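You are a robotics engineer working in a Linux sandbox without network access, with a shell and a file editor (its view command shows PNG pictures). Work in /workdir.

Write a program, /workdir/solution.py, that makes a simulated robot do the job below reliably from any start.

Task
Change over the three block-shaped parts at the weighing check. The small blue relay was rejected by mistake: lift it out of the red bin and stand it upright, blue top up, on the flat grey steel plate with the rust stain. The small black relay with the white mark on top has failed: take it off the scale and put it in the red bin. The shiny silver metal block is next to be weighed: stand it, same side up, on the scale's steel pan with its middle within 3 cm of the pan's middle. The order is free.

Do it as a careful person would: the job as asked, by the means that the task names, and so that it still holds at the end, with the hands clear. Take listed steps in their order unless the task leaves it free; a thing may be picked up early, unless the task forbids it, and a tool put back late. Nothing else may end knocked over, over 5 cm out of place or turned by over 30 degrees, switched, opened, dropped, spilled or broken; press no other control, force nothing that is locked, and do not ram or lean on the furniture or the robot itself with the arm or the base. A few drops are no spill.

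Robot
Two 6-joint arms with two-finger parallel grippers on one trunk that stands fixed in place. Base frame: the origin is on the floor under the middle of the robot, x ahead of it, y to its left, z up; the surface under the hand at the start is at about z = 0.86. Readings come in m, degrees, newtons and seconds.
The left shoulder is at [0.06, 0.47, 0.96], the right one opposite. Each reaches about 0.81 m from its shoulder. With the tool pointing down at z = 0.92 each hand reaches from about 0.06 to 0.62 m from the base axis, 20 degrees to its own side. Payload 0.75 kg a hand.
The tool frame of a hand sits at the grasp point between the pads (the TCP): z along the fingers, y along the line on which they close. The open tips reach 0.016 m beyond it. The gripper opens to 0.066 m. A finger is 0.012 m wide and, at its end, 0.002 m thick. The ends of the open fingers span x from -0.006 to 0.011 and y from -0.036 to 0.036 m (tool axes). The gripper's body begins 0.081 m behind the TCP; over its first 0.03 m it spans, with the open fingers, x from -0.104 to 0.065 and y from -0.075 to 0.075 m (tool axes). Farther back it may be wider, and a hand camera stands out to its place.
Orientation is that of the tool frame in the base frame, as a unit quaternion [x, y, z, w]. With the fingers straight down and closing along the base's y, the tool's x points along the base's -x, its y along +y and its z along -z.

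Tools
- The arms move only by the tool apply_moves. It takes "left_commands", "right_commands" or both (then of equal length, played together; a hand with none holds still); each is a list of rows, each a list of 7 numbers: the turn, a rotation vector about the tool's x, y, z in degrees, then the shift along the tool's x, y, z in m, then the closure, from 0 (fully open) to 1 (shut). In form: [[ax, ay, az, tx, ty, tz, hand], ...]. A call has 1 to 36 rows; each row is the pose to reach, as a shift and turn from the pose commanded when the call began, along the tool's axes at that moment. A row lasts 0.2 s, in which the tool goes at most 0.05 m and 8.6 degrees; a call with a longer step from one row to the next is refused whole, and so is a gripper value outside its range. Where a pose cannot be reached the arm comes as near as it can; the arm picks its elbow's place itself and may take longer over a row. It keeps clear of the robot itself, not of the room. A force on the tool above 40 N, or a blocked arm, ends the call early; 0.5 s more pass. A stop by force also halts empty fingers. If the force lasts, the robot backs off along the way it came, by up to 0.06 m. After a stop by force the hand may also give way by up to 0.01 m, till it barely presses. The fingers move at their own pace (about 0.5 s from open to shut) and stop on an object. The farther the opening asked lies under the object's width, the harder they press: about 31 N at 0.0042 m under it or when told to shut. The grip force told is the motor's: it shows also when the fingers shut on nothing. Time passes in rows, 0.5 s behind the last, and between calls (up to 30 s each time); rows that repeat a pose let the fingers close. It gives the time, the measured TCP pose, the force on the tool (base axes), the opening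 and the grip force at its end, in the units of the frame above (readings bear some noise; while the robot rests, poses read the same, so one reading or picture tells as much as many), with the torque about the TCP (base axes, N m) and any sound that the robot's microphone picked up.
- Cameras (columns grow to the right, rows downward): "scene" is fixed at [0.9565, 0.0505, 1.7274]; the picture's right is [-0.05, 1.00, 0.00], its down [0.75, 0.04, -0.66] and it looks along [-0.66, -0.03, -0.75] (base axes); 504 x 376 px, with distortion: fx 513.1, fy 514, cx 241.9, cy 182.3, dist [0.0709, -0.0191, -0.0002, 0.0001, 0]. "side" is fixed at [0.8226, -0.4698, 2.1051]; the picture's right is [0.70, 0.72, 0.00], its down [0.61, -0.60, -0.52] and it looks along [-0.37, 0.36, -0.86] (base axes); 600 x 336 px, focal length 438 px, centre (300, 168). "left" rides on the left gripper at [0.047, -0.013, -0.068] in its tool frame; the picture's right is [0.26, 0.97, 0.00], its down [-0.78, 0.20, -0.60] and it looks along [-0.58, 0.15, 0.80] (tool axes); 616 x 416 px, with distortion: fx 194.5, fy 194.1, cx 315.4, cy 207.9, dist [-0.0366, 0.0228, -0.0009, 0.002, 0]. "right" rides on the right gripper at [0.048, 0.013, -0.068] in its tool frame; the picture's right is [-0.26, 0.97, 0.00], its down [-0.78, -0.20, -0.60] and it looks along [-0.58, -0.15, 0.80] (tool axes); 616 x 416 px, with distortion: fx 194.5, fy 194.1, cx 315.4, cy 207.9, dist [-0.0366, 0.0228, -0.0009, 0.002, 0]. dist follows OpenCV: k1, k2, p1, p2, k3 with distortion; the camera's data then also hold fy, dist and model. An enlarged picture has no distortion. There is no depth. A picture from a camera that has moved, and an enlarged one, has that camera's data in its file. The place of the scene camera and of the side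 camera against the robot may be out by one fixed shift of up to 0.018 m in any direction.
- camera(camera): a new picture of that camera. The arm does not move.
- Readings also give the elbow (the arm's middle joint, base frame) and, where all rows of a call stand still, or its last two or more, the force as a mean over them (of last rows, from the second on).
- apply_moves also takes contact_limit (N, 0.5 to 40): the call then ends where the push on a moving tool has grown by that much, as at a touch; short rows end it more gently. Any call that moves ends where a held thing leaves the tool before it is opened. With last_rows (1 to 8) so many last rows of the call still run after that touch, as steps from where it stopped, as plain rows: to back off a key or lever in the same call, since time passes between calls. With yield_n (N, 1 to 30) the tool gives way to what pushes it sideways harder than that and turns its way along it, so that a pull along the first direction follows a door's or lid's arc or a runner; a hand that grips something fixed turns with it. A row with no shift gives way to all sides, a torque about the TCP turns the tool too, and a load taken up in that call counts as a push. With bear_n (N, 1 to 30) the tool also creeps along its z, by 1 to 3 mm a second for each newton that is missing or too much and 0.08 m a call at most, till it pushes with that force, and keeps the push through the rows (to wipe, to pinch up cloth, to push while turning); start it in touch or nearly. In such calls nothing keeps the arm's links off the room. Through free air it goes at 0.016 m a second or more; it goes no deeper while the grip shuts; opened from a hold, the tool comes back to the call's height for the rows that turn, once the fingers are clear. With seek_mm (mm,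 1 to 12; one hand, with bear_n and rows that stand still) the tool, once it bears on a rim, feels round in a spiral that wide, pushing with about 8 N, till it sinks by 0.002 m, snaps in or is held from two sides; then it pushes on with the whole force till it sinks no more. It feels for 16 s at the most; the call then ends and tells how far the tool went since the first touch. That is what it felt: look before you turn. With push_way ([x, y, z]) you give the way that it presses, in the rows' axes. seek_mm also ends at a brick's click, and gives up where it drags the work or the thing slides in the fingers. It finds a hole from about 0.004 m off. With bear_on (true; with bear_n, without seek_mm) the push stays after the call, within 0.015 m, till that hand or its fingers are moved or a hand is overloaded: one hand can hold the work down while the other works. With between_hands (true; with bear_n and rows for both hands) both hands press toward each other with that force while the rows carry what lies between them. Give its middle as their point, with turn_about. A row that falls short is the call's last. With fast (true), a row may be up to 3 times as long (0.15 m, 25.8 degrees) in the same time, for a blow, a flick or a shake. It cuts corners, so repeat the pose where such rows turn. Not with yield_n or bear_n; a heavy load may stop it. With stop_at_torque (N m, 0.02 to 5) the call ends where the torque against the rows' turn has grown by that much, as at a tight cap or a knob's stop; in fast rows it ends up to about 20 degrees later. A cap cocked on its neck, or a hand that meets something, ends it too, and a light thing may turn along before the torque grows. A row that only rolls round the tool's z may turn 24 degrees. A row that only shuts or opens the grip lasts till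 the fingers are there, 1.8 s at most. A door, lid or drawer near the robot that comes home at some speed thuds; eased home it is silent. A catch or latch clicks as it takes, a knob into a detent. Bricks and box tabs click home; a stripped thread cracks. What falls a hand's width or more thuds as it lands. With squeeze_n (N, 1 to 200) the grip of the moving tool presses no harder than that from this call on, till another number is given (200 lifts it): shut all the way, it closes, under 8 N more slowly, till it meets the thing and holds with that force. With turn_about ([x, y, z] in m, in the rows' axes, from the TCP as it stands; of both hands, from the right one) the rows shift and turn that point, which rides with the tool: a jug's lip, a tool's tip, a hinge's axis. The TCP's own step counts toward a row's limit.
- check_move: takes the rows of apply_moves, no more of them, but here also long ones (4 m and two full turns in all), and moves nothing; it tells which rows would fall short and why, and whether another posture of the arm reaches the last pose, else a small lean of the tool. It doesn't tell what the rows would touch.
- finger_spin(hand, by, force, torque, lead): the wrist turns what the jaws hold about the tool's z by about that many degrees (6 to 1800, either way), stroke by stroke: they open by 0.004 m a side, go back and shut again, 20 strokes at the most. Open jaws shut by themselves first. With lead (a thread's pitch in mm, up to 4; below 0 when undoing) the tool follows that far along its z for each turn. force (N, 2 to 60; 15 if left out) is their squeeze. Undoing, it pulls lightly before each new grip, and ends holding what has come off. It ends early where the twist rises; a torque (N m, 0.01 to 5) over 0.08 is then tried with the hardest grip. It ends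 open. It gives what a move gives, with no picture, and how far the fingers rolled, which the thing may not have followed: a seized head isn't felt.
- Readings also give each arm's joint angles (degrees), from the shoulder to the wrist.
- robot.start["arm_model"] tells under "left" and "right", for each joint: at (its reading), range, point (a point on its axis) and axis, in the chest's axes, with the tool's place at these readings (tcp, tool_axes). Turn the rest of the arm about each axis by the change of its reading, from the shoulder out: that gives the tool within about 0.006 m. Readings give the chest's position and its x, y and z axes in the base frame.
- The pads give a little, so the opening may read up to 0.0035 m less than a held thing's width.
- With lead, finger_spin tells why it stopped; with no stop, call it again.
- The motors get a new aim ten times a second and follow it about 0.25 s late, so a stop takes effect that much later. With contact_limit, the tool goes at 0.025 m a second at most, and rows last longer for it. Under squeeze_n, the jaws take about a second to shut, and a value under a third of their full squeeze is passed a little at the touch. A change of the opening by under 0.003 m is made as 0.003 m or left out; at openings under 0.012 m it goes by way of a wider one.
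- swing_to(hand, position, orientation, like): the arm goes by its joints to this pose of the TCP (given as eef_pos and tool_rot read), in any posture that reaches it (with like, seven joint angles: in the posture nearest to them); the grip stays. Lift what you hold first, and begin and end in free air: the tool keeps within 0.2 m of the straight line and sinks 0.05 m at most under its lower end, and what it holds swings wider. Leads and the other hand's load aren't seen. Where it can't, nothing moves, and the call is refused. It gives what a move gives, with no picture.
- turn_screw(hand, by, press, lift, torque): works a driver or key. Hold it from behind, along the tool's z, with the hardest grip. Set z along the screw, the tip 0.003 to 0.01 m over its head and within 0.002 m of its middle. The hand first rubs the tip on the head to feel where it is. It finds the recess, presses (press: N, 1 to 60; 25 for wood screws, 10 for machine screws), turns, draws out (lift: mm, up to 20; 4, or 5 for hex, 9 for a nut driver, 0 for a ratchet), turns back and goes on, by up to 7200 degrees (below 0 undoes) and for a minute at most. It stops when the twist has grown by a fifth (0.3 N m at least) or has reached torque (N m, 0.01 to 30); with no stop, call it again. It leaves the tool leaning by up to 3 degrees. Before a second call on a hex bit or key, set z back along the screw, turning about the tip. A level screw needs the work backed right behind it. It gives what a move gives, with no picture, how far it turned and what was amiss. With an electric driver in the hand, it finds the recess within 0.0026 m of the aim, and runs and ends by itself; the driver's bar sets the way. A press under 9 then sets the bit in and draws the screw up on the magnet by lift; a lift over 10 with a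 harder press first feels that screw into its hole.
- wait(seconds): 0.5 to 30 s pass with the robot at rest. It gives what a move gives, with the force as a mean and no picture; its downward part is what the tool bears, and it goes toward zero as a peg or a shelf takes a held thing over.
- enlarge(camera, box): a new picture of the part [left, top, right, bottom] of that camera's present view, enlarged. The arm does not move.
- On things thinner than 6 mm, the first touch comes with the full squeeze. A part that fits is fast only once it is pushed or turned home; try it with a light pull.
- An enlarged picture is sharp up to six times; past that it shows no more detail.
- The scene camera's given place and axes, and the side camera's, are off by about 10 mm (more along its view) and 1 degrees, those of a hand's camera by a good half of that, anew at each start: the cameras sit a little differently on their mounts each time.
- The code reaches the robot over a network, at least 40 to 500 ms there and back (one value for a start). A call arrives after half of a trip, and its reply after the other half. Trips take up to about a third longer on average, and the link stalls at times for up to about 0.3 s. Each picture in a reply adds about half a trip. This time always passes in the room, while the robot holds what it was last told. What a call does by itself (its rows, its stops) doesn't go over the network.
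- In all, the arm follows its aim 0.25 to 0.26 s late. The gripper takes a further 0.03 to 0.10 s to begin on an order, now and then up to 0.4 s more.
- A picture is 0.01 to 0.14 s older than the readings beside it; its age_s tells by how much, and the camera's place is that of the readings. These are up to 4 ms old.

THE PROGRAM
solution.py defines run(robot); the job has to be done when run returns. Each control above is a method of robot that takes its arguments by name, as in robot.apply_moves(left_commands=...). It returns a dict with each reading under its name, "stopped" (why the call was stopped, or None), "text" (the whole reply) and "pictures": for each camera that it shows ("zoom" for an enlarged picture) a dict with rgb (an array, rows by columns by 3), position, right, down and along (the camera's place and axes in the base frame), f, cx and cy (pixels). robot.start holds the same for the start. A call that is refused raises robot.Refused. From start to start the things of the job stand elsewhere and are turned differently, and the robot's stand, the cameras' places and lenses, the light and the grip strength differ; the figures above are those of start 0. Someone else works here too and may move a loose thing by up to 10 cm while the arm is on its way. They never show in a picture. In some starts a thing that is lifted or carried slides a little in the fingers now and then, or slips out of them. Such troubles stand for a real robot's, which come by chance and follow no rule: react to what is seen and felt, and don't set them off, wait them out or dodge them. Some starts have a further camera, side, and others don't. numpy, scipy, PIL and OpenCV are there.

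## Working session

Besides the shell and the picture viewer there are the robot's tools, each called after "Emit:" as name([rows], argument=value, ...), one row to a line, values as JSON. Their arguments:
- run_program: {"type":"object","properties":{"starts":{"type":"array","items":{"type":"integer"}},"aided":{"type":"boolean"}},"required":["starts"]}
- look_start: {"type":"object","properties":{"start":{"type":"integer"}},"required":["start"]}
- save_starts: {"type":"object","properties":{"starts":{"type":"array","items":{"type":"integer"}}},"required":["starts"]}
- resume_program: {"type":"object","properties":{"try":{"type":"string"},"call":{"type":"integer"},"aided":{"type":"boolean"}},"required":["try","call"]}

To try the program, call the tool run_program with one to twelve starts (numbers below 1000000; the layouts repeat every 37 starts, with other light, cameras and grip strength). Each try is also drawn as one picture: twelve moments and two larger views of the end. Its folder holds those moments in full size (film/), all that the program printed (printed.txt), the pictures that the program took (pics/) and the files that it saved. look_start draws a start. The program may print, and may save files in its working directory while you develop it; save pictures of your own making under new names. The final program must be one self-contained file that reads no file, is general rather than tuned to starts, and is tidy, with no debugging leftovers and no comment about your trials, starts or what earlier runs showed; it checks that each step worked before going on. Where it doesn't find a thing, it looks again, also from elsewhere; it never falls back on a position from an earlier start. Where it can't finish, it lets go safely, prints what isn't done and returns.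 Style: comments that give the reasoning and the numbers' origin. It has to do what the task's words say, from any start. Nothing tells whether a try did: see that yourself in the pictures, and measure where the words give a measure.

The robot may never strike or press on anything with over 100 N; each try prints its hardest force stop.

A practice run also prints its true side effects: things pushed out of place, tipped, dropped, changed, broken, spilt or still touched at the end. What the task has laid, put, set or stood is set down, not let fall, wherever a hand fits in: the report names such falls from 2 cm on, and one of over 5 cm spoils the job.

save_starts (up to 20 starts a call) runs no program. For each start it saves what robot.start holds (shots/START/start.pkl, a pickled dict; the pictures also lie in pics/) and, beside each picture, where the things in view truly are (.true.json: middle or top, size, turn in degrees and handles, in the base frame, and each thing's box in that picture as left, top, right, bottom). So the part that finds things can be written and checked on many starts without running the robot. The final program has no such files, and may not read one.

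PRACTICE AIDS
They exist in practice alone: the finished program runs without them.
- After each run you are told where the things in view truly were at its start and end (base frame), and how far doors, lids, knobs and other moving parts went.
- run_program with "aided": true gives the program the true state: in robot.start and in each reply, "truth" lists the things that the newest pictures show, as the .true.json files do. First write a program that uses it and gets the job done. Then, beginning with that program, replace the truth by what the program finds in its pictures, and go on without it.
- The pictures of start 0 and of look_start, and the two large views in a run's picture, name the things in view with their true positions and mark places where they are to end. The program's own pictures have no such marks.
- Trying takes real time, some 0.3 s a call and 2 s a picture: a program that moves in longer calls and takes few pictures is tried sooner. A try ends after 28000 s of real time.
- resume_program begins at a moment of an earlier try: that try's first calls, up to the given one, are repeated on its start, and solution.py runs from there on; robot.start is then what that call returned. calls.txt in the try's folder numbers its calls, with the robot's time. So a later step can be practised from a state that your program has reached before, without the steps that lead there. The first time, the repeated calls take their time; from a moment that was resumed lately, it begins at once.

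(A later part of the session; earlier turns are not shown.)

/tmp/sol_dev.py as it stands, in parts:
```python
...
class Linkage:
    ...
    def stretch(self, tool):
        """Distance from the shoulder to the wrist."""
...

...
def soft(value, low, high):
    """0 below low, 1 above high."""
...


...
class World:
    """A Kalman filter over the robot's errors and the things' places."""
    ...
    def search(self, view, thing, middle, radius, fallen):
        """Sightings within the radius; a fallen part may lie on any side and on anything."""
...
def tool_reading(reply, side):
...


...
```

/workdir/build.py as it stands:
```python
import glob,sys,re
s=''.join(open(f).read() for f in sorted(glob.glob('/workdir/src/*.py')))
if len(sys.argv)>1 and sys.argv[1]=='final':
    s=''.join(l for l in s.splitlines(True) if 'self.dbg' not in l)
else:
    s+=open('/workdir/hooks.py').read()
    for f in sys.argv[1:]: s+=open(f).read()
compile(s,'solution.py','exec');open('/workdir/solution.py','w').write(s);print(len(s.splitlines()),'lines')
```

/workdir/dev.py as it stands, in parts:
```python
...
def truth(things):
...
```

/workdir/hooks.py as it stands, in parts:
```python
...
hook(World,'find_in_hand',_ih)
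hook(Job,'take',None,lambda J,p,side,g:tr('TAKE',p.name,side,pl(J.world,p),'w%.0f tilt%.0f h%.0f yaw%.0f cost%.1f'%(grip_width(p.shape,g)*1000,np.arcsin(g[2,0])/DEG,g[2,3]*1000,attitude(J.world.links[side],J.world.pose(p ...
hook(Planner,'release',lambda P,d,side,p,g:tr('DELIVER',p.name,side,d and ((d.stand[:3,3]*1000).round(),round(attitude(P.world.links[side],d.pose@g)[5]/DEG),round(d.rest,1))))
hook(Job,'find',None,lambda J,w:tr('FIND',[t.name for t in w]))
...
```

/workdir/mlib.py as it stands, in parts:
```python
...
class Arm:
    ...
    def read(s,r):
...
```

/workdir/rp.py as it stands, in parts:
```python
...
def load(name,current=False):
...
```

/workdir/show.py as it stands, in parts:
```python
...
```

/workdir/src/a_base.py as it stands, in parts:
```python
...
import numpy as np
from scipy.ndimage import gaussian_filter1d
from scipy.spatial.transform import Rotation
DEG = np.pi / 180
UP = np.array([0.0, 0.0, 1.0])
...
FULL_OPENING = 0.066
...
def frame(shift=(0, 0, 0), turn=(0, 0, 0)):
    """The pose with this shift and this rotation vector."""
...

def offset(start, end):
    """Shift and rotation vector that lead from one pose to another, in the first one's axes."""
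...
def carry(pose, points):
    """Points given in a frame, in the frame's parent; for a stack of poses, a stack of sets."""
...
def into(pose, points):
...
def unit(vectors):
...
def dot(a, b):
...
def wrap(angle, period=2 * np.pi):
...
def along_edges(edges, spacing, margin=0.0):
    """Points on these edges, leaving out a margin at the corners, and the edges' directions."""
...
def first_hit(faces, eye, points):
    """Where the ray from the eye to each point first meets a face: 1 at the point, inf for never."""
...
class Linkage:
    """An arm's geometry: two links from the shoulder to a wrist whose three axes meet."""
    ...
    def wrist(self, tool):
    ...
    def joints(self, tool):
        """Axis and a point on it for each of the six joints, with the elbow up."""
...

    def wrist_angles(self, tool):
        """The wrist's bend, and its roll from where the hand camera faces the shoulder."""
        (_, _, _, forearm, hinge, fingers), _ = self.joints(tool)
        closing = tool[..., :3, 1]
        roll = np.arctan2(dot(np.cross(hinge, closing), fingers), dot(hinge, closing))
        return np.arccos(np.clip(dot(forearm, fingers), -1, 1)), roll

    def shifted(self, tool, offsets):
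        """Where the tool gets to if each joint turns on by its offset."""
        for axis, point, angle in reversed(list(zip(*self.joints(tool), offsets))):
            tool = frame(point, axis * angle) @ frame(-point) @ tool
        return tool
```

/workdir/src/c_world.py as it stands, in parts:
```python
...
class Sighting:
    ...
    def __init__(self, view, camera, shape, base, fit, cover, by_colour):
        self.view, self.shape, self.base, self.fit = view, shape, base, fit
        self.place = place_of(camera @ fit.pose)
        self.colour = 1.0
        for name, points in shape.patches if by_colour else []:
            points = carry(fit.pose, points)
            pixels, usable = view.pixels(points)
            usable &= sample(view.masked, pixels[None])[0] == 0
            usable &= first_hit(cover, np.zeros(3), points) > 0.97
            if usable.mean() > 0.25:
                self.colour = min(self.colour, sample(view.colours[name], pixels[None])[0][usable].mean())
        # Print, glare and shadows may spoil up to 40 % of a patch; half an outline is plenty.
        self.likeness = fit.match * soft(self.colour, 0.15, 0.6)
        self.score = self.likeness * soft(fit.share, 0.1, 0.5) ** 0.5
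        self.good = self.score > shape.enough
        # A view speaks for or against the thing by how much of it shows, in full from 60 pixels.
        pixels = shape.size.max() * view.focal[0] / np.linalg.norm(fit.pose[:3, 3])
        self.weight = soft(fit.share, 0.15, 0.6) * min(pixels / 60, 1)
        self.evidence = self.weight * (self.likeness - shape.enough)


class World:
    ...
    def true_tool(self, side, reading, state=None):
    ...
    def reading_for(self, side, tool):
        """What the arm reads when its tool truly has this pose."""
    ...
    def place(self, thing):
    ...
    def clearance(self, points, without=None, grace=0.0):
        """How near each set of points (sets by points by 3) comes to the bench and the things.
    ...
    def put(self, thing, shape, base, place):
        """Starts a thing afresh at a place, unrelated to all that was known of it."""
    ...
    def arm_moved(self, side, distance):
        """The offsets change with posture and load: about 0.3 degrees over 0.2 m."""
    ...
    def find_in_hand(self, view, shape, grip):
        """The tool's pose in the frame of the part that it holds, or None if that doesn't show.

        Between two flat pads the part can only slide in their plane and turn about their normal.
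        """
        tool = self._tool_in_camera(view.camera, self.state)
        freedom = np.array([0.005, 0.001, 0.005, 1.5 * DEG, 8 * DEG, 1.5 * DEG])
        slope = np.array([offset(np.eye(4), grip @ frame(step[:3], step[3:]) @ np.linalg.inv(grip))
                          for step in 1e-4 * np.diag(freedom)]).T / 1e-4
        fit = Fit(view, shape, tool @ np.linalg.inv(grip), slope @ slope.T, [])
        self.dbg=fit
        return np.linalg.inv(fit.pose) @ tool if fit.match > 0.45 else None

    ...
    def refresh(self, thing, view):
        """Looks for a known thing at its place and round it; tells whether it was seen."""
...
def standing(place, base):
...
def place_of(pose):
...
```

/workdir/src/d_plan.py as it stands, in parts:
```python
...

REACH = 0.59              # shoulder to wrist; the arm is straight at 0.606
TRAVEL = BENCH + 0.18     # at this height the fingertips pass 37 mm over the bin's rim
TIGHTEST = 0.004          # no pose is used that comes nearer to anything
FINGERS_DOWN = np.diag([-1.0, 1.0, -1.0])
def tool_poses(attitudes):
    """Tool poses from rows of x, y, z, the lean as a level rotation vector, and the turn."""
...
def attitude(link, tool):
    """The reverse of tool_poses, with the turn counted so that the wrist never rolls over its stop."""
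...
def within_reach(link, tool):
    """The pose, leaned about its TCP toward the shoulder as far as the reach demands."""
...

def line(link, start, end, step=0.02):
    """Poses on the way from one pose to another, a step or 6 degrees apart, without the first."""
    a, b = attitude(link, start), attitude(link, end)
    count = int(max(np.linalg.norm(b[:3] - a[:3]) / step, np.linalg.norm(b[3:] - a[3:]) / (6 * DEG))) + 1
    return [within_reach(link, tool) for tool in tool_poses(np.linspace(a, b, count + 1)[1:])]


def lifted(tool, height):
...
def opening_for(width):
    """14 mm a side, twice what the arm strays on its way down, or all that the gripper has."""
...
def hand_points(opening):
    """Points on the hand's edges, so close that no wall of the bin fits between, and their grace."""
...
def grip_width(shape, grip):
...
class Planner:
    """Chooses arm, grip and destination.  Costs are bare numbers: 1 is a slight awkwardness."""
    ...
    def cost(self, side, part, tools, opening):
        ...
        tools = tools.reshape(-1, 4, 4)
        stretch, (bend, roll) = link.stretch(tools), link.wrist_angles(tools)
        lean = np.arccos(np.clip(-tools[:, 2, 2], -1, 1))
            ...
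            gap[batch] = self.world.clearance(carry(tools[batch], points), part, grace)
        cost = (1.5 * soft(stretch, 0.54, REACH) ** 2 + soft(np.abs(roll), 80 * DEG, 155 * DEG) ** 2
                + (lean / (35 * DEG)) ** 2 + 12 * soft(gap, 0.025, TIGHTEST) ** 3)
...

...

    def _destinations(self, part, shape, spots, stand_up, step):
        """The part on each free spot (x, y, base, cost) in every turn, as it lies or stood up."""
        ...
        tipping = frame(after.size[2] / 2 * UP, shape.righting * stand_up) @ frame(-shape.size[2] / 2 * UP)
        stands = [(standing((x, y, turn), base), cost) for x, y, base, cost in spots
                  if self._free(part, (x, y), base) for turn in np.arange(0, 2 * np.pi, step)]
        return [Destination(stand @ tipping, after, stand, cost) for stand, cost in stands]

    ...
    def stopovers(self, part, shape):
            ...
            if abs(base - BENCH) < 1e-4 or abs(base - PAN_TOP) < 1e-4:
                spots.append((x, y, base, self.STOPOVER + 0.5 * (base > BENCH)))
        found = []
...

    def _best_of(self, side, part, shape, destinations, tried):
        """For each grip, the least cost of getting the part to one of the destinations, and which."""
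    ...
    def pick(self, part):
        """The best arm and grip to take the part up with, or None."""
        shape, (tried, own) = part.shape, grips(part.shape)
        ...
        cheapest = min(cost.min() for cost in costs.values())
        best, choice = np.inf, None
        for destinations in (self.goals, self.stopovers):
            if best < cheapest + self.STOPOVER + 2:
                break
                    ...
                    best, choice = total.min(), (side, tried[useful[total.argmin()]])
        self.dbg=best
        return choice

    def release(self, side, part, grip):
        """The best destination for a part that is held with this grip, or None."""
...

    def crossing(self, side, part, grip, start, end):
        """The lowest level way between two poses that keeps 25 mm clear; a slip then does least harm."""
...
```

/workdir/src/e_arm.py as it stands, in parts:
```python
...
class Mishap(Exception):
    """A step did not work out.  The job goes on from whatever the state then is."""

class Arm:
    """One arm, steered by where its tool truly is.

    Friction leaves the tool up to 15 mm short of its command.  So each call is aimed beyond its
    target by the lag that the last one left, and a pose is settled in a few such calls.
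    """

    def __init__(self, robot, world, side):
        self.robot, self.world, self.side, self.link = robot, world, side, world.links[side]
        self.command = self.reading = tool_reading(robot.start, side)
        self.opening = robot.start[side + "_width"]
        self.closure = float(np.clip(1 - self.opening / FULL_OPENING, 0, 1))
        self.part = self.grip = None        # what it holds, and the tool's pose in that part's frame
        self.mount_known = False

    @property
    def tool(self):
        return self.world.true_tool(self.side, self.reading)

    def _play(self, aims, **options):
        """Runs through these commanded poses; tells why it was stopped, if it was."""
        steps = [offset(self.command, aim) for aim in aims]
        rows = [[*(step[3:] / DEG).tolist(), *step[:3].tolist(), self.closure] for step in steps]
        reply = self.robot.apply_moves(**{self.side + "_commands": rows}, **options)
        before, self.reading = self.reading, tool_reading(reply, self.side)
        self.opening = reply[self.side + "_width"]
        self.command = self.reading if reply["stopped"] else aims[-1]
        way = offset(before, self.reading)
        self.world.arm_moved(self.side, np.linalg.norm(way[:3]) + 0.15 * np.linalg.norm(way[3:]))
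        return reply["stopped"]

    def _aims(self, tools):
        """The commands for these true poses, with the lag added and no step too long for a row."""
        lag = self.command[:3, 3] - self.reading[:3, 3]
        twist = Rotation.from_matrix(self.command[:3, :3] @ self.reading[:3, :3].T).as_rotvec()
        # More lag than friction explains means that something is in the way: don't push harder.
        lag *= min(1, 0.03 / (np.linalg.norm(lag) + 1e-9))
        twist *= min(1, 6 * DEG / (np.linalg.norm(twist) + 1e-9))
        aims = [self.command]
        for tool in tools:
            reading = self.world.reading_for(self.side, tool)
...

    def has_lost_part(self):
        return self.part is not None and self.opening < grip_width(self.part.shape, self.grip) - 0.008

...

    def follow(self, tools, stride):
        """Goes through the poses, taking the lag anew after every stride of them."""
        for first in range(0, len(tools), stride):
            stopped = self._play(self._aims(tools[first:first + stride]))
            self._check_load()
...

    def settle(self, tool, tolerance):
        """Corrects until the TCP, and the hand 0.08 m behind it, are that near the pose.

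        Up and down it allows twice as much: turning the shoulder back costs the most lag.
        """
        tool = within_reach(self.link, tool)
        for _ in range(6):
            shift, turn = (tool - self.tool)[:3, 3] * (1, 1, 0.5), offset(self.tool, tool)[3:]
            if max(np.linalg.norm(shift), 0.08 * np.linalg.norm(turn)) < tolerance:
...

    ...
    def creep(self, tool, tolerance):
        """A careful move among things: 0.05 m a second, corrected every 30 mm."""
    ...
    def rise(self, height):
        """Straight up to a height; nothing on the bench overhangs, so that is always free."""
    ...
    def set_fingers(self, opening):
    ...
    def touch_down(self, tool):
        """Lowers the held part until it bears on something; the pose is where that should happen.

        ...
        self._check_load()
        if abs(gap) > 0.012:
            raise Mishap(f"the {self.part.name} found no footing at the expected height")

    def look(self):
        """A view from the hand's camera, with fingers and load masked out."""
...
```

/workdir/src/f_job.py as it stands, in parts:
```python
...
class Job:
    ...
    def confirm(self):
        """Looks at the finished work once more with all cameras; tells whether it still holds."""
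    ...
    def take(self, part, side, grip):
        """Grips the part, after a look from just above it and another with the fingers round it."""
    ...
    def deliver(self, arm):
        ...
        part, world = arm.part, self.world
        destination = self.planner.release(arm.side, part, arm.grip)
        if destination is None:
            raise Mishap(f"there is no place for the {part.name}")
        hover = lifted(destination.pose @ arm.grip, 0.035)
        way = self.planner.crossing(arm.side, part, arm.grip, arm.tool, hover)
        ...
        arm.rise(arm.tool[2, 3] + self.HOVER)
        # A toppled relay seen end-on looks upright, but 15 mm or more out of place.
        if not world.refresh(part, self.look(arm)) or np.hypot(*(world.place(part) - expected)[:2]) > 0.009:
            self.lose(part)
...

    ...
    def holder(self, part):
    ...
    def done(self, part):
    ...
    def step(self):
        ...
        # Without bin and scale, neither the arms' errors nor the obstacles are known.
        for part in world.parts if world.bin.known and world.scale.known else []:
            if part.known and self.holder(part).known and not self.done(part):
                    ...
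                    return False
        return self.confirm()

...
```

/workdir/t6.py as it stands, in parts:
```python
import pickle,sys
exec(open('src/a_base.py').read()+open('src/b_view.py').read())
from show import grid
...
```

```bash
cd /workdir; cat > ff.py <<'E'
from dev import *
R=[]
for run in sorted(sum([glob.glob(f'runs/{a}*') for a in sys.argv[1:]],[])):
    if not glob.glob(run+'/log.pkl'): continue
    S,LOG,OV=pickle.load(open(run+'/log.pkl','rb'));W=World(S)
    for c,n,k,r,p in LOG:
        if n!='apply_moves': continue
        s='left' if 'left_commands' in k else 'right';t=tool_reading(r,s)
        R.append((W.links[s].stretch(t),r[s+'_grasp_force']>15 and r[s+'_width']>0.035,np.linalg.norm(r[s+'_wrist_force']),bool(r['stopped'])))
R=np.array(R,float)
for b in (0,1):
    for lo in (0.3,0.5,0.54,0.56,0.57,0.58,0.585,0.59):
        hi={0.3:0.5,0.5:0.54,0.54:0.56,0.56:.57,.57:.58,.58:.585,.585:.59,.59:1}[lo];m=(R[:,1]==b)&(R[:,0]>=lo)&(R[:,0]<hi)
        if m.any(): print(b,lo,m.sum(),'p50 %.0f p90 %.0f max %.0f'%tuple(np.percentile(R[m,2],[50,90,100])),'stops',int(R[m,3].sum()))
E
python3 ff.py 009 010; cat t13.py; sed -i 's/^REACH = 0.59 /REACH = 0.58 /' src/d_plan.py; OMP_NUM_THREADS=1 python3 t13.py $(seq 0 19) 2>&1 | cut -c1-250
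```

```text
0 0.3 603 p50 9 p90 16 max 21 stops 0
0 0.5 307 p50 9 p90 21 max 27 stops 1
0 0.54 293 p50 11 p90 25 max 33 stops 0
0 0.56 109 p50 14 p90 29 max 32 stops 0
0 0.57 82 p50 18 p90 30 max 35 stops 0
0 0.58 50 p50 14 p90 30 max 34 stops 0
0 0.585 124 p50 25 p90 34 max 38 stops 0
0 0.59 41 p50 18 p90 32 max 34 stops 0
1 0.3 84 p50 12 p90 20 max 23 stops 0
1 0.5 41 p50 13 p90 24 max 27 stops 0
1 0.54 53 p50 19 p90 29 max 32 stops 0
1 0.56 11 p50 18 p90 33 max 34 stops 0
1 0.57 12 p50 30 p90 37 max 37 stops 0
1 0.58 12 p50 20 p90 36 max 37 stops 0
1 0.585 26 p50 16 p90 33 max 39 stops 5
1 0.59 12 p50 14 p90 32 max 33 stops 2
from dev import *
def desc(W,side,tool):
    a=attitude(W.links[side],tool);return '%s yaw%4.0f st%.3f'%(side[0],a[5]/DEG,W.links[side].stretch(tool))
for st in map(int,sys.argv[1:]):
    S=pickle.load(open(f'shots/{st}/start.pkl','rb'))
    T=truth(sum([json.load(open(f'shots/{st}/pics/000_{c}.true.json'))['things'] for c in S['pictures']],[]))
    W=World(S);P=Planner(W)
    for n in T: th=getattr(W,n);W.put(th,th.shape,th.base,T[n])
    for n in('blue','black','block'):
        th=getattr(W,n);out=[];t0=time.time()
        for leg in range(3):
            c=P.pick(th)
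            if c is None: out.append('NONE');break
            side,g=c;op=opening_for(grip_width(th.shape,g));pts,gr=hand_points(op);t=W.pose(th)@g
            d=P.release(side,th,g);t2=d.pose@g
            out.append('[%.1f w%.0f t%3.0f h%.0f %s c%.0f -> %.2f,%.2f %s c%.0f]'%(P.dbg,grip_width(th.shape,g)*1000,np.arcsin(g[2,0])/DEG,g[2,3]*1000,desc(W,side,t),1000*W.clearance(carry(t,pts),th,gr),*d.pose[:2,3],desc(W,side,t2)[2:],1000*W.clearance(carry(t2,pts),th,gr)))
            W.put(th,d.shape,d.stand[2,3],place_of(d.stand))
            if d.rest<3: break
        print(st,n[:3],*out,'%.0fs'%(time.time()-t0),flush=True)
0 blu [3.1 w27 t  5 h33 l yaw -90 st0.535 c13 -> 0.26,0.35 yaw   0 st0.290 c33] 0s
0 bla [6.2 w27 t-20 h28 r yaw -13 st0.427 c26 -> 0.26,0.12 yaw  90 st0.574 c26] [1.4 w27 t  0 h27 l yaw -90 st0.427 c27 -> 0.46,0.14 yaw -90 st0.537 c15] 3s
0 blo [4.0 w43 t 10 h33 r yaw 198 st0.547 c12 -> 0.45,-0.16 yaw -45 st0.531 c32] 0s
1 blu [3.5 w27 t  5 h33 l yaw  90 st0.541 c13 -> 0.35,0.29 yaw -15 st0.391 c31] 0s
1 bla [8.4 w27 t-30 h28 r yaw   2 st0.377 c26 -> 0.26,0.15 yaw  90 st0.570 c16] [2.0 w27 t  0 h27 l yaw -90 st0.403 c27 -> 0.46,0.11 yaw  90 st0.552 c15] 2s
1 blo [0.6 w43 t-10 h27 r yaw  37 st0.562 c26 -> 0.45,-0.21 yaw  90 st0.480 c26] 0s
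2 blu [3.1 w27 t  5 h33 l yaw -90 st0.535 c13 -> 0.30,0.30 yaw  -0 st0.347 c33] 0s
2 bla [8.1 w27 t-30 h28 r yaw  70 st0.411 c26 -> 0.26,0.15 yaw  90 st0.570 c15] [1.4 w27 t  0 h27 l yaw -90 st0.403 c27 -> 0.46,0.14 yaw -90 st0.536 c15] 3s
2 blo [2.4 w43 t 30 h26 r yaw 178 st0.570 c26 -> 0.45,-0.16 yaw -60 st0.511 c26] 0s
3 blu [4.8 w27 t  5 h33 l yaw  90 st0.575 c13 -> 0.30,0.17 yaw -75 st0.426 c31] 0s
3 bla [9.0 w27 t -5 h27 r yaw  41 st0.410 c27 -> 0.26,0.03 yaw 120 st0.546 c27] [5.9 w27 t  5 h27 l yaw -60 st0.525 c27 -> 0.46,0.05 yaw  90 st0.577 c12] 2s
3 blo [4.8 w54 t-20 h28 r yaw  16 st0.485 c21 -> 0.45,-0.26 yaw -15 st0.427 c26] 0s
4 blu [3.1 w27 t  5 h33 l yaw -90 st0.504 c13 -> 0.29,0.35 yaw   0 st0.315 c33] 0s
4 bla [5.2 w27 t-20 h28 r yaw -15 st0.523 c26 -> 0.26,0.09 yaw  90 st0.547 c21] [1.4 w27 t  0 h27 l yaw -90 st0.452 c27 -> 0.46,0.19 yaw -90 st0.507 c15] 4s
4 blo [2.8 w43 t-40 h29 r yaw  77 st0.554 c27 -> 0.45,-0.11 yaw   0 st0.462 c27] 0s
5 blu [3.1 w27 t  5 h33 l yaw -90 st0.505 c13 -> 0.29,0.33 yaw   0 st0.316 c33] 0s
5 bla [5.5 w27 t-20 h28 r yaw  46 st0.358 c26 -> 0.26,0.09 yaw  90 st0.547 c21] [1.7 w27 t  5 h27 l yaw -90 st0.467 c20 -> 0.46,0.20 yaw -90 st0.511 c14] 3s
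5 blo [4.5 w43 t-20 h28 l yaw -28 st0.352 c26 -> 0.36,-0.03 yaw -60 st0.546 c26] [0.3 w43 t-10 h27 r yaw 120 st0.551 c26 -> 0.45,-0.11 yaw  -0 st0.533 c26] 1s
6 blu [3.1 w27 t  5 h33 l yaw -90 st0.535 c13 -> 0.30,0.34 yaw  -0 st0.325 c33] 0s
6 bla [5.6 w27 t-10 h27 r yaw  99 st0.405 c26 -> 0.31,0.03 yaw  90 st0.547 c17] [1.8 w27 t  5 h27 l yaw -90 st0.541 c19 -> 0.46,0.15 yaw -90 st0.541 c14] 3s
6 blo [4.7 w54 t-20 h28 r yaw  65 st0.537 c26 -> 0.45,-0.16 yaw   0 st0.475 c26] 0s
7 blu [3.1 w27 t  5 h33 l yaw -90 st0.535 c13 -> 0.28,0.31 yaw  -0 st0.322 c33] 0s
7 bla [4.5 w27 t -5 h27 r yaw  47 st0.425 c27 -> 0.26,0.03 yaw  90 st0.541 c26] [1.4 w27 t  0 h27 l yaw -90 st0.504 c27 -> 0.46,0.14 yaw -90 st0.536 c15] 3s
7 blo [6.2 w43 t-40 h29 r yaw  72 st0.505 c12 -> 0.45,-0.16 yaw  15 st0.397 c27] 0s
8 blu [3.1 w27 t  5 h33 l yaw -90 st0.535 c13 -> 0.33,0.30 yaw -90 st0.356 c27] 0s
8 bla [4.5 w27 t -5 h27 r yaw  41 st0.429 c27 -> 0.26,0.03 yaw  90 st0.541 c26] [1.4 w27 t  0 h27 l yaw -90 st0.504 c27 -> 0.46,0.14 yaw -90 st0.536 c15] 3s
8 blo [2.6 w43 t-30 h28 r yaw 135 st0.574 c22 -> 0.45,-0.16 yaw  90 st0.465 c26] 0s
9 blu [3.1 w27 t  5 h33 l yaw -90 st0.535 c13 -> 0.30,0.31 yaw   0 st0.334 c33] 0s
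9 bla [4.5 w27 t -5 h27 r yaw  17 st0.544 c27 -> 0.26,0.03 yaw  90 st0.541 c26] [1.4 w27 t  0 h27 l yaw -90 st0.504 c27 -> 0.46,0.14 yaw -90 st0.536 c15] 3s
9 blo [7.4 w54 t-10 h27 l yaw  11 st0.438 c24 -> 0.26,0.06 yaw -30 st0.449 c26] [0.3 w43 t-10 h27 r yaw  60 st0.551 c25 -> 0.45,-0.16 yaw -30 st0.514 c26] 1s
10 blu [3.1 w27 t  5 h33 l yaw -90 st0.535 c13 -> 0.33,0.29 yaw -90 st0.361 c28] 0s
10 bla [4.5 w27 t -5 h27 r yaw  53 st0.480 c27 -> 0.26,0.03 yaw  90 st0.541 c26] [1.4 w27 t  0 h27 l yaw -90 st0.504 c27 -> 0.46,0.14 yaw -90 st0.536 c15] 3s
10 blo [2.8 w43 t 30 h26 r yaw 195 st0.575 c26 -> 0.45,-0.16 yaw -60 st0.511 c26] 0s
11 blu [3.1 w27 t  5 h33 l yaw -90 st0.535 c13 -> 0.33,0.34 yaw  -0 st0.350 c33] 0s
11 bla [4.5 w27 t -5 h27 r yaw  51 st0.426 c27 -> 0.26,0.03 yaw  90 st0.542 c26] [1.4 w27 t  0 h27 l yaw -90 st0.504 c27 -> 0.46,0.14 yaw -90 st0.536 c15] 3s
11 blo [7.1 w43 t-40 h29 l yaw -46 st0.281 c20 -> 0.26,0.06 yaw -90 st0.352 c27] [0.3 w43 t-10 h27 r yaw  90 st0.553 c26 -> 0.45,-0.16 yaw -30 st0.514 c26] 1s
12 blu [3.1 w27 t  5 h33 l yaw -90 st0.544 c13 -> 0.34,0.41 yaw   0 st0.339 c33] 0s
12 bla [5.4 w27 t-20 h28 l yaw -81 st0.556 c26 -> 0.31,0.09 yaw -90 st0.421 c26] [1.5 w27 t  0 h27 l yaw -90 st0.477 c27 -> 0.51,0.19 yaw -90 st0.547 c15] 3s
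12 blo [9.6 w54 t-30 h28 l yaw -16 st0.298 c26 -> 0.41,-0.03 yaw -60 st0.538 c26] [0.7 w43 t-20 h28 r yaw  30 st0.531 c26 -> 0.49,-0.11 yaw  15 st0.532 c26] 0s
13 blu [3.1 w27 t  5 h33 l yaw -90 st0.535 c13 -> 0.28,0.28 yaw  -0 st0.332 c33] 0s
13 bla [7.6 w27 t-30 h28 r yaw  20 st0.439 c26 -> 0.26,0.15 yaw  90 st0.570 c16] [1.4 w27 t  0 h27 l yaw -90 st0.403 c27 -> 0.46,0.14 yaw -90 st0.536 c15] 3s
13 blo [0.7 w43 t-20 h28 r yaw  49 st0.532 c23 -> 0.45,-0.16 yaw  90 st0.485 c26] 0s
14 blu [3.1 w27 t  5 h33 l yaw -90 st0.505 c13 -> 0.30,0.35 yaw   0 st0.317 c33] 0s
14 bla [5.7 w27 t-10 h27 r yaw 108 st0.415 c26 -> 0.34,0.00 yaw  30 st0.548 c26] [2.0 w27 t -5 h27 l yaw -60 st0.561 c27 -> 0.46,0.18 yaw -90 st0.503 c16] 3s
14 blo [4.6 w43 t-50 h29 l yaw -20 st0.312 c29 -> 0.45,-0.11 yaw -60 st0.556 c29] 0s
15 blu [3.1 w27 t  5 h33 l yaw -90 st0.544 c13 -> 0.32,0.31 yaw  15 st0.353 c33] 0s
15 bla [15.8 w27 t-30 h28 r yaw  39 st0.376 c26 -> 0.39,0.09 yaw  90 st0.577 c11] [6.1 w27 t-10 h27 l yaw  -0 st0.499 c13 -> 0.51,0.18 yaw -90 st0.534 c12] 3s
15 blo [5.1 w43 t -5 h27 l yaw  -4 st0.434 c26 -> 0.31,0.12 yaw-120 st0.446 c27] [2.0 w43 t-30 h28 r yaw  60 st0.555 c19 -> 0.49,-0.11 yaw  -0 st0.516 c26] 0s
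16 blu [3.1 w27 t  5 h33 l yaw -90 st0.535 c13 -> 0.30,0.33 yaw   0 st0.330 c33] 0s
16 bla [4.5 w27 t -5 h27 r yaw  46 st0.481 c27 -> 0.26,0.03 yaw  90 st0.542 c26] [1.4 w27 t  0 h27 l yaw -90 st0.504 c27 -> 0.46,0.14 yaw -90 st0.536 c15] 3s
16 blo [4.0 w43 t-20 h28 l yaw -24 st0.404 c26 -> 0.26,0.06 yaw -90 st0.417 c26] [0.3 w43 t-10 h27 r yaw  90 st0.553 c26 -> 0.45,-0.16 yaw  90 st0.506 c26] 1s
17 blu [3.1 w27 t  5 h33 l yaw -90 st0.504 c13 -> 0.33,0.38 yaw   0 st0.333 c32] 0s
17 bla [5.7 w27 t-10 h27 r yaw  77 st0.540 c26 -> 0.34,0.00 yaw  30 st0.548 c26] [2.0 w27 t -5 h27 l yaw -60 st0.560 c27 -> 0.46,0.18 yaw -90 st0.503 c16] 4s
17 blo [3.9 w43 t 20 h32 r yaw -81 st0.577 c17 -> 0.45,-0.11 yaw -60 st0.543 c32] 0s
18 blu [3.1 w27 t  5 h33 l yaw -90 st0.504 c13 -> 0.28,0.39 yaw   0 st0.291 c33] 0s
18 bla [5.7 w27 t-10 h27 r yaw  51 st0.424 c26 -> 0.34,0.00 yaw  30 st0.548 c26] [2.0 w27 t -5 h27 l yaw -60 st0.560 c27 -> 0.46,0.18 yaw -90 st0.503 c16] 4s
18 blo [4.5 w43 t-20 h28 l yaw -44 st0.351 c26 -> 0.36,-0.03 yaw -60 st0.545 c26] [0.3 w43 t-10 h27 r yaw 120 st0.551 c26 -> 0.45,-0.11 yaw  90 st0.535 c26] 1s
19 blu [3.5 w27 t  5 h33 l yaw  90 st0.541 c13 -> 0.36,0.32 yaw -90 st0.377 c26] 0s
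19 bla [5.0 w27 t  0 h27 r yaw  17 st0.492 c27 -> 0.26,0.00 yaw  60 st0.531 c26] [2.0 w27 t  0 h27 l yaw -30 st0.530 c25 -> 0.46,0.11 yaw  90 st0.552 c15] 3s
19 blo [4.9 w54 t-20 h28 r yaw  91 st0.514 c20 -> 0.45,-0.21 yaw  -0 st0.444 c26] 0s
```

```bash
cd /workdir; python3 - <<'E'
import re
def sub(f,a,b,n=1):
    s=open(f).read();assert s.count(a)>=1,(f,a);open(f,'w').write(s.replace(a,b) if n==0 else s.replace(a,b,n))
# ---- Linkage.angles
s=open('src/a_base.py').read()
i=s.index('    def wrist_angles');j=s.index('    def shifted')
s=s[:i]+'''    def angles(self, tool):
        """The six joint angles; the last is the roll from where the hand camera faces the shoulder."""
        (_, across, _, forearm, hinge, fingers), (_, _, elbow, _, _, _) = self.joints(tool)
        out, upper = np.cross(across, UP), elbow - self.shoulder
        turns = (((1, 0, 0), out, UP), (out, upper, across), (upper, forearm, across),
                 (across, hinge, forearm), (forearm, fingers, hinge), (hinge, tool[..., :3, 1], fingers))
        return np.stack([np.arctan2(dot(np.cross(a, b), axis), dot(a, b)) for a, b, axis in turns], -1)

'''+s[j:]
open('src/a_base.py','w').write(s)
sub('src/d_plan.py',"stretch, (bend, roll) = link.stretch(tools), link.wrist_angles(tools)","stretch, (bend, roll) = link.stretch(tools), link.angles(tools).T[4:]")
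sub('src/d_plan.py',"REACH = 0.58              # shoulder to wrist; the arm is straight at 0.606",
"# Shoulder to wrist.  The arm is straight at 0.606; nearer to that, the elbow's friction alone\n# reads as the 40 N that stop a move.\nREACH = 0.58")
sub('src/d_plan.py',"1.5 * soft(stretch, 0.54, REACH) ** 2","1.5 * soft(stretch, 0.535, REACH) ** 2")
# ---- terrain following
s=open('src/d_plan.py').read()
i=s.index('    def crossing')
s=s[:i]+'''    def low_way(self, side, part, grip, start, end):
        """A way for the held part that hugs the ground, so that a slip does the least harm.

        It goes straight up from the start and straight down to the end, and is returned in these
        three legs.  In between it keeps HEADROOM from everything.
        """
        link, hand = self.world.links[side], hand_points(grip_width(part.shape, grip))[0]
        points = np.vstack([hand, into(grip, along_edges(part.shape.edges, 0.009)[0])])
        a, b = attitude(link, start), attitude(link, end)
        stations = np.linspace(a, b, step_count(a, b, 0.015) + 1)

        def pose(station, height):
            return within_reach(link, tool_poses(np.r_[station[:2], height, station[3:]])[0])

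        heights = []
        for station in stations:
            height = TRAVEL + 0.06
            while self.world.clearance(carry(pose(station, height - 0.005), points), part) > HEADROOM:
                height -= 0.005
            heights.append(height)
        # Each station is passed at its neighbours' height at least, and short dips are bridged.
        heights = maximum_filter1d(minimum_filter1d(maximum_filter1d(heights, 5), 5), 3)
        heights[[0, -1]] = np.maximum(heights[[0, -1]], (a[2], b[2]))
        poses = [pose(station, height) for station, height in zip(stations, heights)]
        middle = [tool for pair in zip(poses, poses[1:]) for tool in line(link, *pair, 0.022)]
        return poses[0], middle
'''
s=s.replace('''def line(link, start, end, step=0.02):
    """Poses on the way from one pose to another, a step or 6 degrees apart, without the first."""
    a, b = attitude(link, start), attitude(link, end)
    count = int(max(np.linalg.norm(b[:3] - a[:3]) / step, np.linalg.norm(b[3:] - a[3:]) / (6 * DEG))) + 1
    return [within_reach(link, tool) for tool in tool_poses(np.linspace(a, b, count + 1)[1:])]
''','''def step_count(a, b, step):
    """How many steps, of that length or 6 degrees at most, lead from one attitude to another."""
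    return int(max(np.linalg.norm(b[:3] - a[:3]) / step, np.linalg.norm(b[3:] - a[3:]) / (6 * DEG))) + 1


def line(link, start, end, step):
    """Poses on the way from one pose to another, without the first."""
    a, b = attitude(link, start), attitude(link, end)
    return [within_reach(link, tool) for tool in tool_poses(np.linspace(a, b, step_count(a, b, step) + 1)[1:])]
''')
s=s.replace('''        It goes straight up from the start and straight down to the end, and is returned in these
        three legs.  In between it keeps HEADROOM from everything.
''','''        It begins straight over the start and ends straight over the end, and keeps HEADROOM from
        everything.
''').replace('''        middle = [tool for pair in zip(poses, poses[1:]) for tool in line(link, *pair, 0.022)]
        return poses[0], middle
''','''        return poses[:1] + [tool for pair in zip(poses, poses[1:]) for tool in line(link, *pair, 0.022)]
''')
s=s.replace("TIGHTEST = 0.004 ","HEADROOM = 0.022          # for a carried part: it may slide down by 15 mm, and the arm strays by 5\nTIGHTEST = 0.004 ")
open('src/d_plan.py','w').write(s)
sub('src/a_base.py',"from scipy.ndimage import gaussian_filter1d","from scipy.ndimage import gaussian_filter1d, maximum_filter1d, minimum_filter1d")

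# ---- joint space lag
s=open('src/e_arm.py').read()
i=s.index('class Arm:');j=s.index('    def has_lost_part')
s=s[:i]+'''class Arm:
    """One arm, steered by where its tool truly is.

    Each joint lags behind its command: by one amount while it turns forward, and by less while
    it turns back.  In between, friction holds it.  Both amounts are learnt from move to move, and
    every command is aimed beyond its target by the one that applies.
    """

    PLAY = np.array([0.3, 1.8, 1.0, 0.25, 0.55, 0.3]) * DEG      # between the two, as measured
    # More lag than this means that something is in the way, and pushing harder would be wrong.
    LEAST_LAG = np.array([-1.2, -4.5, -3.0, -1.5, -1.5, -1.5]) * DEG
    MOST_LAG = np.array([1.2, 1.5, 2.0, 1.5, 2.0, 1.5]) * DEG

    def __init__(self, robot, world, side):
        self.robot, self.world, self.side, self.link = robot, world, side, world.links[side]
        self.command = self.reading = tool_reading(robot.start, side)
        self.forward_lag = np.array([0.15, 0.2, 0.2, 0.2, 0.3, 0.15]) * DEG
        self.opening = robot.start[side + "_width"]
        self.closure = float(np.clip(1 - self.opening / FULL_OPENING, 0, 1))
        self.part = self.grip = None        # what it holds, and the tool's pose in that part's frame
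        self.mount_known = False

    @property
    def tool(self):
        return self.world.true_tool(self.side, self.reading)

    @property
    def lag(self):
        return wrap(self.link.angles(self.command) - self.link.angles(self.reading))

    def _play(self, aims, **options):
        """Runs through these commanded poses; tells why it was stopped, if it was."""
        steps = [offset(self.command, aim) for aim in aims]
        rows = [[*(step[3:] / DEG).tolist(), *step[:3].tolist(), self.closure] for step in steps]
        reply = self.robot.apply_moves(**{self.side + "_commands": rows}, **options)
        before, self.reading = self.reading, tool_reading(reply, self.side)
        self.opening = reply[self.side + "_width"]
        self.command = self.reading if reply["stopped"] or options else aims[-1]
        way = offset(before, self.reading)
        self.world.arm_moved(self.side, np.linalg.norm(way[:3]) + 0.15 * np.linalg.norm(way[3:]))
        return reply["stopped"]

    def _steer(self, tools):
        """One call through these true poses; tells why it was stopped, if it was."""
        start = self.link.angles(self.reading)
        angles, lag, heading, aims = start, self.lag, np.zeros(6), [self.command]
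        for tool in tools:
            reading = self.world.reading_for(self.side, tool)
            # A turn of under 0.15 degrees is worth no change of direction.
            turn = wrap(self.link.angles(reading) - angles)
            turn *= np.abs(turn) > 0.15 * DEG
            angles, heading = angles + turn, np.where(turn != 0, np.sign(turn), heading)
            lag = np.select([turn > 0, turn < 0], [self.forward_lag, self.forward_lag - self.PLAY], lag)
            aim = self.link.shifted(reading, np.clip(lag, self.LEAST_LAG, self.MOST_LAG))
            # No step may be longer than a row allows: 0.05 m and 8.6 degrees.
            last, step = aims[-1], offset(aims[-1], aim)
            count = int(max(np.linalg.norm(step[:3]) / 0.045, np.linalg.norm(step[3:]) / (8 * DEG))) + 1
            aims += [last @ frame(step[:3] * k / count, step[3:] * k / count) for k in range(1, count + 1)]
        stopped = self._play(aims[1:])
        if not stopped:
            # A joint that has kept turning shows one of its two lags; any other lies between them.
            moving = heading * wrap(self.link.angles(self.reading) - start) > 0.3 * DEG
            between = np.clip(self.forward_lag, self.lag, self.lag + self.PLAY)
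            self.forward_lag = np.where(moving, self.lag + self.PLAY * (heading < 0), between)
        return stopped

'''+s[j:]
s=s.replace("stopped = self._play(self._aims(tools[first:first + stride]))","stopped = self._steer(tools[first:first + stride])")
s=s.replace("            self.command = self.reading\n            self.dbg","            self.dbg")
s=s.replace('''        """Corrects until the TCP, and the hand 0.08 m behind it, are that near the pose.

        Up and down it allows twice as much: turning the shoulder back costs the most lag.
        """''','''        """Corrects until the TCP, and the hand 0.08 m behind it, are that near the pose.

        Up and down it allows more: the shoulder has the most play.
        """''').replace("* (1, 1, 0.5)","* (1, 1, 0.7)")
open('src/e_arm.py','w').write(s)

s=open('src/f_job.py').read()
i=s.index('        hover = lifted(destination.pose');j=s.index('        # A toppled relay')
s=s[:i]+'''        hover = lifted(destination.pose @ arm.grip, HEADROOM)
        way = self.planner.low_way(arm.side, part, arm.grip, arm.tool, hover)
        arm.rise(way[0][2, 3])
        arm.follow(way, 8)
        # From over the bin's rim the camera can tell where the hand is; from inside it cannot.
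        for pose in ([way[-1]] if way[-1][2, 3] > hover[2, 3] + 0.04 else []) + [hover]:
            arm.creep(pose, 0.004)
            before = np.array([world.place(thing) for thing in world.fixtures])
            self.look(arm)
            if np.abs([world.place(thing) for thing in world.fixtures] - before)[:, :2].max() > 0.008:
                raise Mishap(f"the place for the {part.name} is not as planned for")
            arm.settle(pose, 0.004)
        arm.touch_down(destination.pose @ arm.grip)
        released, seat = arm.reading, np.linalg.inv(destination.pose @ arm.grip) @ destination.stand
        width, arm.part = grip_width(part.shape, arm.grip), None
        arm.set_fingers(opening_for(width))
        arm.rise(arm.tool[2, 3] + self.HOVER)
        view = self.look(arm)
        expected = place_of(world.true_tool(arm.side, released) @ seat)
        world.put(part, destination.shape, destination.stand[2, 3], expected)
'''+s[j:]
s=s.replace("if not world.refresh(part, self.look(arm)) or np.hypot(*(world.place(part) - expected)[:2]) > 0.009:","if not world.refresh(part, view) or np.hypot(*(world.place(part) - expected)[:2]) > 0.01:")
open('src/f_job.py','w').write(s)
sub('src/c_world.py','''            usable &= first_hit(cover, np.zeros(3), points) > 0.97
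            if usable.mean''','''            usable &= first_hit(cover, np.zeros(3), points) > 0.97
            usable &= -unit(points) @ fit.pose[:3, 2] > 0.4       # a grazing look shows only reflections
            if usable.mean''')
E
grep -n "self.lag\|def creep" -A0 src/e_arm.py; python3 build.py
```

```text
54:        angles, lag, heading, aims = start, self.lag, np.zeros(6), [self.command]
--
71:            between = np.clip(self.forward_lag, self.lag, self.lag + self.PLAY)
72:            self.forward_lag = np.where(moving, self.lag + self.PLAY * (heading < 0), between)
--
106:    def creep(self, tool, tolerance):
1611 lines
```

```bash
cd /workdir; cat > ed.py <<'E'
def sub(f,a,b):
    f='/workdir/src/'+f;s=open(f).read();assert s.count(a)==1,(f,s.count(a),a);open(f,'w').write(s.replace(a,b))
def between(f,a,b,new):
    f='/workdir/src/'+f;s=open(f).read();assert s.count(a)==1,(f,s.count(a),a);i=s.index(a);j=s.index(b,i) if b else len(s);open(f,'w').write(s[:i]+new+s[j:])
E
python3 - <<'E'
from ed import *
sub('d_plan.py','''        stands = [(standing((x, y, turn), base), cost) for x, y, base, cost in spots
''','''        stands = [(standing((x, y, turn), base), cost + self._crowding(part, (x, y))) for x, y, base, cost in spots
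''')
sub('d_plan.py','''    def _destinations(self''','''    def _crowding(self, part, spot):
        """The cost of standing near another part, where the hand would be cramped later."""
        return sum(4 * soft(np.linalg.norm(self.world.place(other)[:2] - spot), 0.12, 0.06)
                   for other in self.world.parts if other.known and other is not part)

    def _destinations(self''')
sub('d_plan.py','''                spots.append((x, y, base, self.STOPOVER + 0.5 * (base > BENCH)))''','''                spots.append((x, y, base, self.STOPOVER + 0.5 * (base > BENCH) + soft(x - front, 0.09, 0.04)))''')
sub('d_plan.py','''        """The best arm and grip to take the part up with, or None."""''','''        """The best way to take the part up, as cost, arm and grip; the cost is inf if there is none."""''')
sub('d_plan.py','''        best, choice = np.inf, None
        for destinations in (self.goals, self.stopovers):
            if best < cheapest''','''        best, choice = np.inf, (None, None)
        for destinations in (self.goals, self.stopovers):
            if best < cheapest''')
sub('d_plan.py','''        self.dbg=best
        return choice''','''        return (best, *choice)''')
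between('f_job.py','        for part in world.parts if world.bin.known','        return self.confirm()','''        due = [part for part in world.parts if world.bin.known and world.scale.known
               and part.known and self.holder(part).known and not self.done(part)]
        # The easiest part goes first, and so makes room for the others.
        plans = [(*self.planner.pick(part), part) for part in due]
        self.dbg=[round(float(p[0]),1) for p in plans]
        cost, side, grip, part = min(plans, key=lambda plan: plan[0], default=(np.inf,) * 4)
        if np.isfinite(cost):
            self.take(part, side, grip)
            return False
''')
sub('c_world.py','''        freedom = np.array([0.005, 0.001, 0.005, 1.5''','''        freedom = np.array([0.005, 0.001, 0.008, 1.5''')
sub('e_arm.py','''        if abs(gap) > 0.012:''','''        if not -0.012 < gap < 0.02:''')
s=open('hooks.py').read().replace("cost%.1f'","cost%s'").replace("J.planner.dbg)","J.dbg)");open('hooks.py','w').write(s)
s=open('t13.py').read().replace("c=P.pick(th)\n            if c is None","c=P.pick(th);P.dbg=c[0];c=c[1:]\n            if c[0] is None");open('t13.py','w').write(s)
E
python3 build.py; python3 - <<'E'
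from dev import *
st=2
S=pickle.load(open(f'shots/{st}/start.pkl','rb'))
T=truth(sum([json.load(open(f'shots/{st}/pics/000_{c}.true.json'))['things'] for c in S['pictures']],[]))
W=World(S);P=Planner(W)
for n in T: th=getattr(W,n);W.put(th,th.shape,th.base,T[n])
for th in W.parts:
    c,side,g=P.pick(th);d=P.release(side,th,g);t0=time.time()
    way=P.low_way(side,th,g,W.pose(th)@g,lifted(d.pose@g,HEADROOM));print(th.name,c,'%.1fs'%(time.time()-t0),len(way));print((np.array(way)[:,:3,3].T*1000).round().astype(int))
E
```

```text
1618 lines
blue relay 3.0798813018538107 0.1s 25
[[ 450  441  437  432  430  428  426  423  414  405  397  388  379  370  361  352  343  341  339  336  334  330  325  316  307]
 [ 148  157  161  166  168  171  173  175  185  194  203  212  222  231  240  250  259  261  264  266  268  273  277  287  296]
 [ 945  945  955  965  984 1003 1021 1040 1045 1045 1045 1045 1045 1045 1045 1040 1030 1014  998  981  965  950  935  930  930]]
black relay 103.5 0.1s 5
[[ 371  363  355  348  340]
 [-113 -114 -115 -116 -118]
 [ 960  960  960  960  960]]
silver block 4.5851688475895465 0.4s 43
[[ 289  293  297  300  304  308  312  316  320  323  327  331  335  339  343  346  350  354  358  362  366  369  373  377  381  385  389  392  396  400  404  408  412  415  419  423  427  431  435
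   436  438  442  446]
 [  73   67   62   56   50   44   39   33   27   22   16   10    4   -1   -7  -13  -19  -24  -30  -36  -42  -47  -53  -59  -64  -70  -76  -82  -87  -93  -99 -105 -110 -116 -122 -127 -133 -139 -145
  -148 -150 -156 -162]
 [ 915  915  915  920  920  930  945  955  965  970  975  975  975  975  975  975  975  975  975  980  985  990  995 1005 1010 1015 1020 1020 1020 1020 1020 1020 1020 1020 1015 1015 1010 1005  990
   978  965  965  965]]
```

```bash
cd /workdir; python3 - <<'E'
from ed import *
between('d_plan.py','    def release(','    def low_way','''    def release(self, side, part, grip, tool):
        """The best destination for a part that the tool holds with this grip, or None."""
        link, best, choice = self.world.links[side], np.inf, None
        for destinations in (self.goals, self.stopovers):
            if best < self.STOPOVER + 2:
                break
            destinations = destinations(part, part.shape)
            for destination in destinations:
                # Turning the wrist makes the way longer.
                destination.rest += abs(link.angles(destination.pose @ grip)[5] - link.angles(tool)[5]) / np.pi
            (cost,), (index,) = self._best_of(side, part, part.shape, destinations, grip[None])
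            if cost < best:
                best, choice = cost, destinations[index]
        return choice

''')
sub('f_job.py','self.planner.release(arm.side, part, arm.grip)','self.planner.release(arm.side, part, arm.grip, arm.tool)')
sub('f_job.py','''        # The easiest part goes first, and so makes room for the others.
''','''        # The easiest part goes first.  The block waits for an empty pan unless it is in the way.
''')
sub('f_job.py',"key=lambda plan: plan[0], default","key=lambda plan: plan[0] + 4 * (plan[3] is world.block),\n                                     default")
s=open('hooks.py').read().replace("lambda P,d,side,p,g:","lambda P,d,side,p,g,t:");open('hooks.py','w').write(s)
s=open('t13.py').read().replace("P.release(side,th,g)","P.release(side,th,g,t)").replace("if d.rest<3","if d.stand[2,3]!=BENCH and (n!='block' or np.linalg.norm(d.stand[:2,3]-T['scale'][:2])<0.02)");open('t13.py','w').write(s)
E
python3 build.py
cat > sm.py <<'E'
import sys,glob,re,pickle,numpy as np
# short summary of dev runs
for run in sorted(sum([glob.glob(f'runs/{a}*') for a in sys.argv[1:]],[])):
    T=open(run+'/trace.txt').read().split('\n')
    takes=[l.split()[2][:3]+l.split()[4][0] for l in T if ' TAKE ' in l]
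    end=[l for l in T if ' END ' in l];print('==',run[5:],' '.join(takes),end[0][:22] if end else 'NO END')
    for l in T:
        m=re.search(r'refresh .* (True|False) m([\d.]+) c([\d.]+)',l)
        if any(k in l for k in('MISHAP','settle','STOPPED','SOUND','DROP','CONFIRM False')) or (m and (float(m[2])<0.55 or float(m[3])<0.5)): print('  ',l[:130])
        m=re.search(r'touch (\[.*?\]) dz (\S+)',l)
        if m and (abs(float(m[2]))>4 or m[1].count(',')>1): print('  ',l[:130])
E
```

```text
1622 lines
```

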